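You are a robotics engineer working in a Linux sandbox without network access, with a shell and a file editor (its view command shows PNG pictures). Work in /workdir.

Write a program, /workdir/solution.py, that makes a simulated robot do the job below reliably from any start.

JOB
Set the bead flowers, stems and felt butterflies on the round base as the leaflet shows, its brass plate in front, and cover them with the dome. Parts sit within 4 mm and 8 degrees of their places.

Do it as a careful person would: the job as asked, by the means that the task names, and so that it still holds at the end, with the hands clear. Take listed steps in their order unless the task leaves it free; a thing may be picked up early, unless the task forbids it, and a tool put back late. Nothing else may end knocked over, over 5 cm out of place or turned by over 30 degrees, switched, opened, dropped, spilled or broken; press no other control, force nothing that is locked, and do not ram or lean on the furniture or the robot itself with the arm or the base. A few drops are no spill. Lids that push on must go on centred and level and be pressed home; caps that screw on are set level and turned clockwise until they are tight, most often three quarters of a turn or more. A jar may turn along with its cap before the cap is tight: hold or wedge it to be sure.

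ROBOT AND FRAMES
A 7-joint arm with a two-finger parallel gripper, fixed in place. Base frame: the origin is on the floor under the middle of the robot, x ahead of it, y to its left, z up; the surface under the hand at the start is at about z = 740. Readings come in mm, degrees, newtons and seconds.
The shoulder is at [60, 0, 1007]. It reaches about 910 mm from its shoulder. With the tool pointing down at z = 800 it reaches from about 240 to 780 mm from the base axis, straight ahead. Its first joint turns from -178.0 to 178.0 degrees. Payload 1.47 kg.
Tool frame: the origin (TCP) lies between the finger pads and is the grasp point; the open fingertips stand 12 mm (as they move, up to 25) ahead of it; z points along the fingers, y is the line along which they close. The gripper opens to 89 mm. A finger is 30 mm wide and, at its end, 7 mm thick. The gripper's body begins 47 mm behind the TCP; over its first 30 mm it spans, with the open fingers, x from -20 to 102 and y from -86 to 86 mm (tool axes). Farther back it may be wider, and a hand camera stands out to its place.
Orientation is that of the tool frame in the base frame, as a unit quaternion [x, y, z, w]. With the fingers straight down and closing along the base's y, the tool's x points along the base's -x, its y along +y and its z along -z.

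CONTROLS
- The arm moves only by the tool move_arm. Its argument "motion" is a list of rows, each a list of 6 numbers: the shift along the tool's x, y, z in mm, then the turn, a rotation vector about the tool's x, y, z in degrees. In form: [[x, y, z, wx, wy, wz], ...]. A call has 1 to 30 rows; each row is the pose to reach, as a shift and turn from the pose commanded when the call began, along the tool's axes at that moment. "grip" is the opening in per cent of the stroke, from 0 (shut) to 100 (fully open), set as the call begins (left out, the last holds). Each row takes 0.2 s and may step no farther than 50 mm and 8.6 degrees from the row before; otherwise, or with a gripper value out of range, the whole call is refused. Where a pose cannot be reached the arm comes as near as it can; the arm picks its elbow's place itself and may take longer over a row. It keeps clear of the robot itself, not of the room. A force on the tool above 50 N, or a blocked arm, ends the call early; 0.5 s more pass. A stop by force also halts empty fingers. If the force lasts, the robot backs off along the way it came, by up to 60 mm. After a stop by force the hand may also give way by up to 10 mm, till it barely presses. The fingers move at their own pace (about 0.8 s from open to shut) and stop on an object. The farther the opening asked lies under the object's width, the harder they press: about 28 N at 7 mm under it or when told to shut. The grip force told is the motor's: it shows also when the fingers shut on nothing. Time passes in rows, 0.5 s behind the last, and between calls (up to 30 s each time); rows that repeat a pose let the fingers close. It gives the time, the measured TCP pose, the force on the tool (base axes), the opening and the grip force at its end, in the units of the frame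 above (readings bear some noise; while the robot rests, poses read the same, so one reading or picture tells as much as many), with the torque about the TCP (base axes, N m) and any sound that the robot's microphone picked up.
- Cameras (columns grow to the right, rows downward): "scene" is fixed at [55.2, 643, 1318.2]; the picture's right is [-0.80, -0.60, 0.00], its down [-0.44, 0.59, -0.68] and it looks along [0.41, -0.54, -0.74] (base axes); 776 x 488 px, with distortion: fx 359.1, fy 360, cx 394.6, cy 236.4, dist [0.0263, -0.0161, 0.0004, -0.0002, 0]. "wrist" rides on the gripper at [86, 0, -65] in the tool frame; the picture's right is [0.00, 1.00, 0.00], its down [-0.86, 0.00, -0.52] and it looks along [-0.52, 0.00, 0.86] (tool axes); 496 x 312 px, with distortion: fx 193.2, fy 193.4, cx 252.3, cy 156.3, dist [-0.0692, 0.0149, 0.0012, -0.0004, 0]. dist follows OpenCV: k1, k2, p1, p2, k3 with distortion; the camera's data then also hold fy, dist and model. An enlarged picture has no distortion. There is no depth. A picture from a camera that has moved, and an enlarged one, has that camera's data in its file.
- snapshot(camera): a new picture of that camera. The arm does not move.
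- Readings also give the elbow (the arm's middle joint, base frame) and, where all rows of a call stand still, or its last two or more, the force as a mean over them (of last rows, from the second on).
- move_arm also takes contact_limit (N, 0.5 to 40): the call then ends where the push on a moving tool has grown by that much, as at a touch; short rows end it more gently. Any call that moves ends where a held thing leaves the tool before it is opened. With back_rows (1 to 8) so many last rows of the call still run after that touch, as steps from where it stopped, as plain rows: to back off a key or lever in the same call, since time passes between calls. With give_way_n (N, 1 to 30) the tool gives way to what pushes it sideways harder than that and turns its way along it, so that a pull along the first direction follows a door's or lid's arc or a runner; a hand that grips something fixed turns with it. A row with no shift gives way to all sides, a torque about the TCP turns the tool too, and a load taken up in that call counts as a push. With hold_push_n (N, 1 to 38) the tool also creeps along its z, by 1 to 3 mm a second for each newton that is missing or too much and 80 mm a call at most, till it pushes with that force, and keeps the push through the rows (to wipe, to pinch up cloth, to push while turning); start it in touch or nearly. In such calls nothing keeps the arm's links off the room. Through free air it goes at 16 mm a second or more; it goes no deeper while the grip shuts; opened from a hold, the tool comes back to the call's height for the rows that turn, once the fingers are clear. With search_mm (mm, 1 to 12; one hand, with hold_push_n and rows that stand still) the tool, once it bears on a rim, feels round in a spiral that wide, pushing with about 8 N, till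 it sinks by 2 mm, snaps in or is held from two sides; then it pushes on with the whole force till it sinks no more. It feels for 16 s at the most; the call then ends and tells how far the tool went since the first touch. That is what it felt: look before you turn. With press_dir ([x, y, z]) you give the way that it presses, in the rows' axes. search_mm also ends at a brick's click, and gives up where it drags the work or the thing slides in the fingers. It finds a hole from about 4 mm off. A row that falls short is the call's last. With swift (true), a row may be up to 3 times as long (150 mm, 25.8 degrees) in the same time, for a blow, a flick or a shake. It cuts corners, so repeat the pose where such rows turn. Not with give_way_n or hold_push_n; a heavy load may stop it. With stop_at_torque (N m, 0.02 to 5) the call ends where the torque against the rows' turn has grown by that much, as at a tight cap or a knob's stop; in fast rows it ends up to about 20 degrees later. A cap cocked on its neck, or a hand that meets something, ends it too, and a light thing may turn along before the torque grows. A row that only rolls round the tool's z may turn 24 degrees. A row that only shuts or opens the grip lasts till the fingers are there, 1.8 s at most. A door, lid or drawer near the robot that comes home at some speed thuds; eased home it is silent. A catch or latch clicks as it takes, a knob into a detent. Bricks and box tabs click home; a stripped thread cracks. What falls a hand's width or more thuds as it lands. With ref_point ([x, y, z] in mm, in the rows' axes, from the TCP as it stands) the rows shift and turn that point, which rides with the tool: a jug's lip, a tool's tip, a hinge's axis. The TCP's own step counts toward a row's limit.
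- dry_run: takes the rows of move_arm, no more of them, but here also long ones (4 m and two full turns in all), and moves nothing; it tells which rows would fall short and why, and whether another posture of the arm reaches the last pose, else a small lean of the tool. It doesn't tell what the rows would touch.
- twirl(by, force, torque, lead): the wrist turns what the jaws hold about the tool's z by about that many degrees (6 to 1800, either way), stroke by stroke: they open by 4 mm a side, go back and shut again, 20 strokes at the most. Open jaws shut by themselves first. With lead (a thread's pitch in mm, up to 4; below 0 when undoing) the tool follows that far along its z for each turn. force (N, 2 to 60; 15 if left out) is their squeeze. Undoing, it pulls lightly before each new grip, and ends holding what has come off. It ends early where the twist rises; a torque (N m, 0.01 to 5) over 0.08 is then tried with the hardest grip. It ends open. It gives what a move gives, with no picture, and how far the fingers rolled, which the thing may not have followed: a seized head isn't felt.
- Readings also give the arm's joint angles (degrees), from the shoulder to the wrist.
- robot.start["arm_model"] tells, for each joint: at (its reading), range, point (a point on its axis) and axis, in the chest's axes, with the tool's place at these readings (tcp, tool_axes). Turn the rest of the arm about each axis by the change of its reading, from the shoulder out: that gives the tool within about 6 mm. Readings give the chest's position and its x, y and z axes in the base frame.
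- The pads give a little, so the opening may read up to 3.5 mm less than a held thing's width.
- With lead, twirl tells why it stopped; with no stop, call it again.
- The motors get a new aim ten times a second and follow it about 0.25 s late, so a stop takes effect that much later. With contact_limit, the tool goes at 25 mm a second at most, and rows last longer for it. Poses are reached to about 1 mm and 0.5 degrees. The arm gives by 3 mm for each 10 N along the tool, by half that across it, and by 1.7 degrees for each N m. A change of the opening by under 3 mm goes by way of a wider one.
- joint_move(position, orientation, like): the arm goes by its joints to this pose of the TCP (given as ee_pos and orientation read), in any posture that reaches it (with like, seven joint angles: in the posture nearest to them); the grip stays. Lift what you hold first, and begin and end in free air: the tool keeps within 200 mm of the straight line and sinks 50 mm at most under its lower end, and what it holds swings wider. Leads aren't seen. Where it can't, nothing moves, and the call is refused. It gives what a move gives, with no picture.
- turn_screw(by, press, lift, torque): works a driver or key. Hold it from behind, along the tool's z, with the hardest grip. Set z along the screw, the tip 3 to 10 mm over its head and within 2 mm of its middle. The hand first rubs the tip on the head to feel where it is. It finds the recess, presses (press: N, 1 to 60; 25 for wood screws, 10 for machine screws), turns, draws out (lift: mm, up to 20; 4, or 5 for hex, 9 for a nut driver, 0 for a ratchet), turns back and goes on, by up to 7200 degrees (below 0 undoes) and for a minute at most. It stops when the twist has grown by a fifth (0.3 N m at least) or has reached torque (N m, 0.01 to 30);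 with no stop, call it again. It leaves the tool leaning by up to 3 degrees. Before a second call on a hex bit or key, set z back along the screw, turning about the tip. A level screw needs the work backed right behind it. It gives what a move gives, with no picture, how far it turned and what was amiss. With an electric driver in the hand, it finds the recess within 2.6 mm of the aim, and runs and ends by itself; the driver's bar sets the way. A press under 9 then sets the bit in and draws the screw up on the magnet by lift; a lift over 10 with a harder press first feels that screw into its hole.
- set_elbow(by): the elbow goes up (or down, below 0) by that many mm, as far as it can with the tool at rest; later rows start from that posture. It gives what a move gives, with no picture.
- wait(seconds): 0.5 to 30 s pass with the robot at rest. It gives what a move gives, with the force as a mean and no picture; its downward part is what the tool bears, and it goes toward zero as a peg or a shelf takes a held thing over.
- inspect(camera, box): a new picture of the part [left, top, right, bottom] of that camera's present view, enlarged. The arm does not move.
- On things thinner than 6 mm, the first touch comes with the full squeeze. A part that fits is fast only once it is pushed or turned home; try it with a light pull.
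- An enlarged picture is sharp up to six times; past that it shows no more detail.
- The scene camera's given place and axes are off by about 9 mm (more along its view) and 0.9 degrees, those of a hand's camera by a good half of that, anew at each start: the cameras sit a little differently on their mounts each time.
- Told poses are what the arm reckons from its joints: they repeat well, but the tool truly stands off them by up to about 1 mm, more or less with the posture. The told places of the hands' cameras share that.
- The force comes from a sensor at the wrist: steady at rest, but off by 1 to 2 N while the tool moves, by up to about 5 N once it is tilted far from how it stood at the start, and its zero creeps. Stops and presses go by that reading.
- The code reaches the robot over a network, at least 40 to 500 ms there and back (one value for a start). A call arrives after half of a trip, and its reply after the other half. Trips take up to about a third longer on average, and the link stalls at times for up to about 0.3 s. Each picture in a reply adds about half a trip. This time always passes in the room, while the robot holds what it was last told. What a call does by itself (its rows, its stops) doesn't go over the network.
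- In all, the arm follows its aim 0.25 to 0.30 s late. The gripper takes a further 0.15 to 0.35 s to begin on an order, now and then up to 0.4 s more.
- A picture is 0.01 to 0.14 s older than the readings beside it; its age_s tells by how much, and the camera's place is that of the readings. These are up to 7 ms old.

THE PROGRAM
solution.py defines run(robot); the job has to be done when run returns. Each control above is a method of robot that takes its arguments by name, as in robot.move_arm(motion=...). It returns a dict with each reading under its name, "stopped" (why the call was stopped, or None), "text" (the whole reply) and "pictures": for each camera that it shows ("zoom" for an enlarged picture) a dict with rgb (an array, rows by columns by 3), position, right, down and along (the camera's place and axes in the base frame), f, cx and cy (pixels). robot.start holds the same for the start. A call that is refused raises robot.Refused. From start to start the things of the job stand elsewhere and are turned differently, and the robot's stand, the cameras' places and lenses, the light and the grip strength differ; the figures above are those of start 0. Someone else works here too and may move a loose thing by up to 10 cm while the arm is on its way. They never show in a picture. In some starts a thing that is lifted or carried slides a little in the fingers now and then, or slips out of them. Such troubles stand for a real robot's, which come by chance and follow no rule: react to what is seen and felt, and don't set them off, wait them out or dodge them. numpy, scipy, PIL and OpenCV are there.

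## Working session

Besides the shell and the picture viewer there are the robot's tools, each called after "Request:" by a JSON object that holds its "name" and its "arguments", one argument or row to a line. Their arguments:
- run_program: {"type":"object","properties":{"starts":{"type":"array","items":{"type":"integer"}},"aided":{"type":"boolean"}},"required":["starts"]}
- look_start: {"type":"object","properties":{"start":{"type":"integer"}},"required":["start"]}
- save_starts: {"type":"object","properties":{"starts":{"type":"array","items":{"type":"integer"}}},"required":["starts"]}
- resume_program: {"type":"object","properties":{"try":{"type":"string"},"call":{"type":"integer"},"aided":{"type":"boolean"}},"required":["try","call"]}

Start 0 reads:
time: 0.0
ee_pos: [450.6, 273.0, 1062.3]
orientation: [0.0, 1.0, 0.0, 0.0]
contact_force: [0.0, 0.0, 0.0]
wrist_torque: [0.0, 0.0, 0.0]
gripper_width: 88.8
gripper_force: 0.0
joint angles: [34.3, -0.6, 0.7, 102.0, 0.0, 78.7, -145.1]
elbow: [99.9, 27.9, 1301.1]
chest position: [-0.0, 0.0, 1007.0]
chest axes: [[1.0, 0.0002, 0.0], [-0.0002, 1.0, 0.0], [0.0, 0.0, 1.0]]
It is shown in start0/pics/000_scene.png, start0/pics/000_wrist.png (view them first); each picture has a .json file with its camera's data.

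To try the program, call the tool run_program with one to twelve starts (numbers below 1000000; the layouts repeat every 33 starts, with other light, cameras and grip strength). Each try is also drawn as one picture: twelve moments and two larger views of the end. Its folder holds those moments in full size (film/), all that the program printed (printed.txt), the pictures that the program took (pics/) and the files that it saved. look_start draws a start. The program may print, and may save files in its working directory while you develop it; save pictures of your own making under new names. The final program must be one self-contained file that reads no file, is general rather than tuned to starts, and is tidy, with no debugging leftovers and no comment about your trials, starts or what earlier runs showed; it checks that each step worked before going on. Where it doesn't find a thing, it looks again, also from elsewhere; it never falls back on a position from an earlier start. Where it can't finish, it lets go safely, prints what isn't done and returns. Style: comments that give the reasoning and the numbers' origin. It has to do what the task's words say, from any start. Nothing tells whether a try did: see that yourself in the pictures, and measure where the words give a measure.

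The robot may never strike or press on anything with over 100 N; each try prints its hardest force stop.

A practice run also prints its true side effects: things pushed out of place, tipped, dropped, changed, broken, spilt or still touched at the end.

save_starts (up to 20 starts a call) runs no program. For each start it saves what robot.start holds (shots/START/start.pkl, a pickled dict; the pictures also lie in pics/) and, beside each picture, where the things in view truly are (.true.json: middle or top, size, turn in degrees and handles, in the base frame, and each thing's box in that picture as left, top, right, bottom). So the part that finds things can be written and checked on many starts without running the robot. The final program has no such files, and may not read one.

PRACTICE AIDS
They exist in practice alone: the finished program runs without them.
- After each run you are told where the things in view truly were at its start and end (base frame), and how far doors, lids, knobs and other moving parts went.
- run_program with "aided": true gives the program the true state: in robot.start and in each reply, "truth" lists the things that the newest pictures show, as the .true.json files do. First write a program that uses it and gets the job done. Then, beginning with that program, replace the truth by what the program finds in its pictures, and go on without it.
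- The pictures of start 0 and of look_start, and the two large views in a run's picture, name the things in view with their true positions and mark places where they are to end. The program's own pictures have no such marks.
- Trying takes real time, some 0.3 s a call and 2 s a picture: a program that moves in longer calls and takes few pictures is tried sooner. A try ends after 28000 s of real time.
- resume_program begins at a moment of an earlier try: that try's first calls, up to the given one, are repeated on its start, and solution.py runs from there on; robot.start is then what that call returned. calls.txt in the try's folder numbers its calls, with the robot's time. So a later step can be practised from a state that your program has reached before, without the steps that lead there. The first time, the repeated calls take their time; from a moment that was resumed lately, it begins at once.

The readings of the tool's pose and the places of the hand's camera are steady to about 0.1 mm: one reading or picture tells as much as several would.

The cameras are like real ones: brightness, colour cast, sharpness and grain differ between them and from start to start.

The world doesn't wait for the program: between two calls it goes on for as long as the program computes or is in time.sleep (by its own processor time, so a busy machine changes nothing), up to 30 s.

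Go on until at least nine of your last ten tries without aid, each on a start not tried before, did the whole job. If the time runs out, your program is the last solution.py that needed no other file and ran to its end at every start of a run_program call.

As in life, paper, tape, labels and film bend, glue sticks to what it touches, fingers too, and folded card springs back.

```bash
cd /workdir; ls -laR . | head -50; cat start0/pics/*.json; nproc; free -g; python3 -c "import cv2, scipy, numpy; print(cv2.__version__, scipy.__version__, numpy.__version__)"; pip list 2>/dev/null
```

```text
.:
total 16
drwxr-xr-x  4 agent agent 4096 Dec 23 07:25 .
drwxr-xr-x 22 root  root  4096 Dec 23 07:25 ..
drwxr-xr-x  2 agent agent 4096 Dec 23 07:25 pics
drwxr-xr-x  3 agent agent 4096 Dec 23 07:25 start0

./pics:
total 8
drwxr-xr-x 2 agent agent 4096 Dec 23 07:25 .
drwxr-xr-x 4 agent agent 4096 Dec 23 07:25 ..

./start0:
total 12
drwxr-xr-x 3 agent agent 4096 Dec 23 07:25 .
drwxr-xr-x 4 agent agent 4096 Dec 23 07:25 ..
drwxr-xr-x 2 agent agent 4096 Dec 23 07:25 pics

./start0/pics:
total 804
drwxr-xr-x 2 agent agent   4096 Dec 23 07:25 .
drwxr-xr-x 3 agent agent   4096 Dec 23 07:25 ..
-rw-r--r-- 1 agent agent    273 Jan  1  1970 000_scene.json
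-rw-r--r-- 1 agent agent 561287 Jan  1  1970 000_scene.png
-rw-r--r-- 1 agent agent    273 Jan  1  1970 000_wrist.json
-rw-r--r-- 1 agent agent 239251 Jan  1  1970 000_wrist.png
{"position": [55.2, 643.0, 1318.2], "right": [-0.8013, -0.5982, 0.0], "down": [-0.44, 0.5895, -0.6774], "along": [0.4052, -0.5428, -0.7356], "f": 359.1, "cx": 394.6, "cy": 236.4, "fy": 360.0, "dist": [0.0263, -0.0161, 0.0004, -0.0002, 0], "model": "radial", "age_s": 0.105}{"position": [364.7, 272.7, 1127.3], "right": [-0.0019, 1.0, -0.0006], "down": [0.8562, 0.0019, 0.5168], "along": [0.5168, 0.0004, -0.8562], "f": 193.2, "cx": 252.3, "cy": 156.3, "fy": 193.4, "dist": [-0.0692, 0.0149, 0.0012, -0.0004, 0], "model": "radial", "age_s": 0.086}2
               total        used        free      shared  buff/cache   available
Mem:               3           0           3           0           0           3
Swap:              0           0           0
4.12.0 1.16.1 2.3.5
```

View /workdir/start0/pics/000_scene.png

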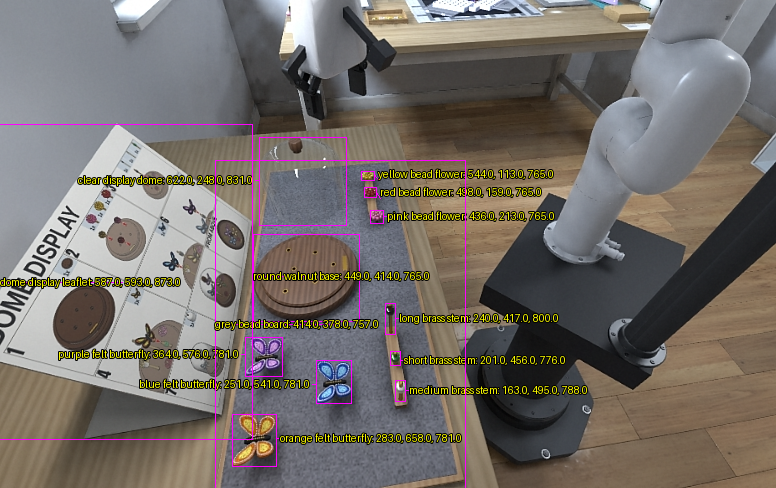

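View /workdir/start0/pics/000_wrist.png

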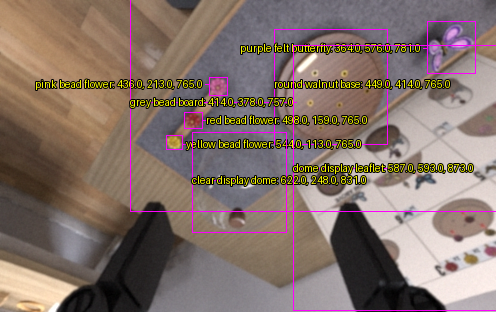

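Request:
{"name": "save_starts", "arguments": {
  "starts": [0,1,2,3,4,5,6,7,8,9,10,11]
}}

```text
shots/0: start.pkl, pics/000_scene.true.json, pics/000_wrist.true.json
shots/1: start.pkl, pics/000_scene.true.json, pics/000_wrist.true.json
shots/2: start.pkl, pics/000_scene.true.json, pics/000_wrist.true.json
shots/3: start.pkl, pics/000_scene.true.json, pics/000_wrist.true.json
shots/4: start.pkl, pics/000_scene.true.json, pics/000_wrist.true.json
shots/5: start.pkl, pics/000_scene.true.json, pics/000_wrist.true.json
shots/6: start.pkl, pics/000_scene.true.json, pics/000_wrist.true.json
shots/7: start.pkl, pics/000_scene.true.json, pics/000_wrist.true.json
shots/8: start.pkl, pics/000_scene.true.json, pics/000_wrist.true.json
shots/9: start.pkl, pics/000_scene.true.json, pics/000_wrist.true.json
shots/10: start.pkl, pics/000_scene.true.json, pics/000_wrist.true.json
shots/11: start.pkl, pics/000_scene.true.json, pics/000_wrist.true.json
```

Request:
{"name": "look_start", "arguments": {
  "start": 1
}}

```text
time: 0.0
ee_pos: [387.4, 56.2, 1105.0]
orientation: [0.0, 1.0, -0.001, 0.0]
contact_force: [0.0, 0.0, 0.0]
wrist_torque: [0.0, 0.0, 0.0]
gripper_width: 88.8
gripper_force: 0.1
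joint angles: [78.4, -45.4, -42.5, 118.3, -29.1, 97.5, -138.4]
elbow: [57.9, -185.2, 1240.1]
chest position: [0.1, -0.1, 1007.0]
chest axes: [[1.0, 0.0002, 0.0], [-0.0002, 1.0, 0.0], [0.0, 0.0, 1.0]]
pictures: runs/002_start1/pics/000_scene.png, runs/002_start1/pics/000_wrist.png
```

```bash
cd /workdir; ls -R shots/0 runs; cat shots/0/pics/000_scene.true.json; echo; python3 -c "
import pickle
d=pickle.load(open('shots/0/start.pkl','rb'))
for k,v in d.items():
    if k=='pictures':
        for c,p in v.items(): print(c,{a:(b if a!='rgb' else b.shape) for a,b in p.items()})
    else: print(k,v)
"
```

```text
runs:
002_start1

runs/002_start1:
pics

runs/002_start1/pics:
000_scene.json
000_scene.png
000_wrist.json
000_wrist.png

shots/0:
pics
start.pkl

shots/0/pics:
000_scene.json
000_scene.png
000_scene.true.json
000_wrist.json
000_wrist.png
000_wrist.true.json
{"time_s": 0.0, "things": [{"name": "round walnut base", "centre": [449.0, 414.0, 765.0], "size": [200.0, 200.0, 30.0], "yaw": -45.0, "tilt": 0, "foot_top_z": [750.0, 780.0], "box": [253, 234, 359, 321]}, {"name": "red bead flower", "centre": [498.0, 159.0, 765.0], "size": [31.0, 31.0, 31.0], "yaw": -45.0, "tilt": 0, "foot_top_z": [750.0, 781.0], "box": [364, 187, 376, 197]}, {"name": "yellow bead flower", "centre": [544.0, 113.0, 765.0], "size": [31.0, 31.0, 31.0], "yaw": -45.0, "tilt": 0, "foot_top_z": [750.0, 781.0], "box": [361, 171, 374, 180]}, {"name": "pink bead flower", "centre": [436.0, 213.0, 765.0], "size": [31.0, 31.0, 31.0], "yaw": -139.0, "tilt": 0, "foot_top_z": [750.0, 781.0], "box": [370, 210, 383, 223]}, {"name": "short brass stem", "centre": [201.0, 456.0, 776.0], "size": [14.0, 13.0, 52.0], "yaw": -45.0, "tilt": 0, "foot_top_z": [750.0, 801.0], "box": [390, 351, 400, 365]}, {"name": "orange felt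 butterfly", "centre": [283.0, 658.0, 781.0], "size": [62.0, 48.0, 34.0], "yaw": -45.0, "tilt": 0, "foot_top_z": [764.0, 798.0], "box": [232, 414, 276, 466]}, {"name": "medium brass stem", "centre": [163.0, 495.0, 788.0], "size": [14.0, 13.0, 76.0], "yaw": -45.0, "tilt": 0, "foot_top_z": [750.0, 825.0], "box": [395, 380, 405, 401]}, {"name": "blue felt butterfly", "centre": [251.0, 541.0, 781.0], "size": [62.0, 48.0, 34.0], "yaw": -45.0, "tilt": 0, "foot_top_z": [764.0, 798.0], "box": [316, 360, 351, 403]}, {"name": "long brass stem", "centre": [240.0, 417.0, 800.0], "size": [14.0, 13.0, 100.0], "yaw": -45.0, "tilt": 0, "foot_top_z": [750.0, 850.0], "box": [385, 303, 395, 334]}, {"name": "purple felt butterfly", "centre": [364.0, 576.0, 781.0], "size": [62.0, 48.0, 34.0], "yaw": -45.0, "tilt": 0, "foot_top_z": [764.0, 798.0], "box": [245, 337, 282, 376]}, {"name": "clear display dome", "centre": [622.0, 248.0, 831.0], "size": [181.0, 181.0, 162.0], "yaw": -45.0, "tilt": 0, "foot_top_z": [750.0, 911.0], "box": [259, 137, 346, 225]}, {"name": "grey bead board", "centre": [414.0, 378.0, 757.0], "size": [740.0, 330.0, 35.0], "yaw": -45.0, "tilt": 0, "foot_top_z": [740.0, 775.0], "box": [215, 160, 465, 491]}, {"name": "dome display leaflet", "centre": [587.0, 593.0, 873.0], "size": [420.0, 193.0, 265.0], "yaw": -44.0, "tilt": 0, "foot_top_z": [740.0, 1005.0], "box": [-8, 124, 252, 439]}]}
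stopped None
text time: 0.0
ee_pos: [450.6, 273.0, 1062.3]
orientation: [0.0, 1.0, 0.0, 0.0]
contact_force: [0.0, 0.0, 0.0]
wrist_torque: [0.0, 0.0, 0.0]
gripper_width: 88.8
gripper_force: 0.0
joint angles: [34.3, -0.6, 0.7, 102.0, 0.0, 78.7, -145.1]
elbow: [99.9, 27.9, 1301.1]
chest position: [-0.0, 0.0, 1007.0]
chest axes: [[1.0, 0.0002, 0.0], [-0.0002, 1.0, 0.0], [0.0, 0.0, 1.0]]
time 0.0
ee_pos [450.6, 273.0, 1062.3]
orientation [0.0, 1.0, 0.0, 0.0]
contact_force [0.0, 0.0, 0.0]
wrist_torque [0.0, 0.0, 0.0]
gripper_width 88.8
gripper_force 0.0
joint angles [34.3, -0.6, 0.7, 102.0, 0.0, 78.7, -145.1]
elbow [99.9, 27.9, 1301.1]
chest position [-0.0, 0.0, 1007.0]
chest axes [[1.0, 0.0002, 0.0], [-0.0002, 1.0, 0.0], [0.0, 0.0, 1.0]]
scene {'position': array([  55.2,  643. , 1318.2]), 'right': array([-0.8013, -0.5982,  0.    ]), 'down': array([-0.44  ,  0.5895, -0.6774]), 'along': array([ 0.4052, -0.5428, -0.7356]), 'f': 359.1, 'cx': 394.6, 'cy': 236.4, 'fy': 360.0, 'dist': array([ 0.0263, -0.0161,  0.0004, -0.0002,  0.    ]), 'model': 'radial', 'age_s': 0.105, 'rgb': (488, 776, 3)}
wrist {'position': array([ 364.7,  272.7, 1127.3]), 'right': array([-1.9e-03,  1.0e+00, -6.0e-04]), 'down': array([0.8562, 0.0019, 0.5168]), 'along': array([ 5.168e-01,  4.000e-04, -8.562e-01]), 'f': 193.2, 'cx': 252.3, 'cy': 156.3, 'fy': 193.4, 'dist': array([-0.0692,  0.0149,  0.0012, -0.0004,  0.    ]), 'model': 'radial', 'age_s': 0.086, 'rgb': (312, 496, 3)}
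arm_model {'at': [34.26, -0.61, 0.67, 101.96, -0.01, 78.65, -145.09], 'range': [[-175.0, 175.0], [-116.0, 118.0], [-175.0, 175.0], [-3.0, 181.0], [-175.0, 175.0], [-95.0, 178.0], [-175.0, 175.0]], 'point': [[60.0, 0.0, 0.0], [60.0, 0.0, 0.0], [57.4, -1.7, 293.0], [100.5, 28.3, 293.5], [388.3, 229.3, 302.1], [388.3, 229.3, 302.1], [450.6, 272.8, 205.1]], 'axis': [[0.0, 0.0, 1.0], [-0.563, 0.8265, 0.0], [-0.0088, -0.006, 0.9999], [-0.5727, 0.8198, -0.0001], [0.8038, 0.5614, -0.1969], [-0.5727, 0.8198, -0.0003], [0.0001, -0.0003, -1.0]], 'slides': [False, False, False, False, False, False, False], 'tcp': [450.6, 272.8, 55.3], 'tool_axes': [[-1.0, -0.0004, -0.0001], [-0.0004, 1.0, -0.0003], [0.0001, -0.0003, -1.0]]}
```

View /workdir/runs/002_start1/pics/000_scene.png

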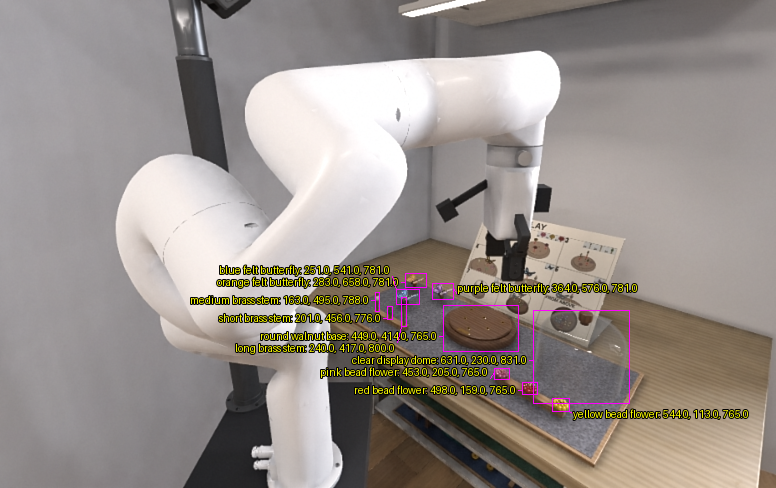

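Request:
{"name": "save_starts", "arguments": {
  "starts": [12,13,14,15,16,17,18,19,20,21,22]
}}

```text
shots/12: start.pkl, pics/000_scene.true.json, pics/000_wrist.true.json
shots/13: start.pkl, pics/000_scene.true.json, pics/000_wrist.true.json
shots/14: start.pkl, pics/000_scene.true.json, pics/000_wrist.true.json
shots/15: start.pkl, pics/000_scene.true.json, pics/000_wrist.true.json
shots/16: start.pkl, pics/000_scene.true.json, pics/000_wrist.true.json
shots/17: start.pkl, pics/000_scene.true.json, pics/000_wrist.true.json
shots/18: start.pkl, pics/000_scene.true.json, pics/000_wrist.true.json
shots/19: start.pkl, pics/000_scene.true.json, pics/000_wrist.true.json
shots/20: start.pkl, pics/000_scene.true.json, pics/000_wrist.true.json
shots/21: start.pkl, pics/000_scene.true.json, pics/000_wrist.true.json
shots/22: start.pkl, pics/000_scene.true.json, pics/000_wrist.true.json
```

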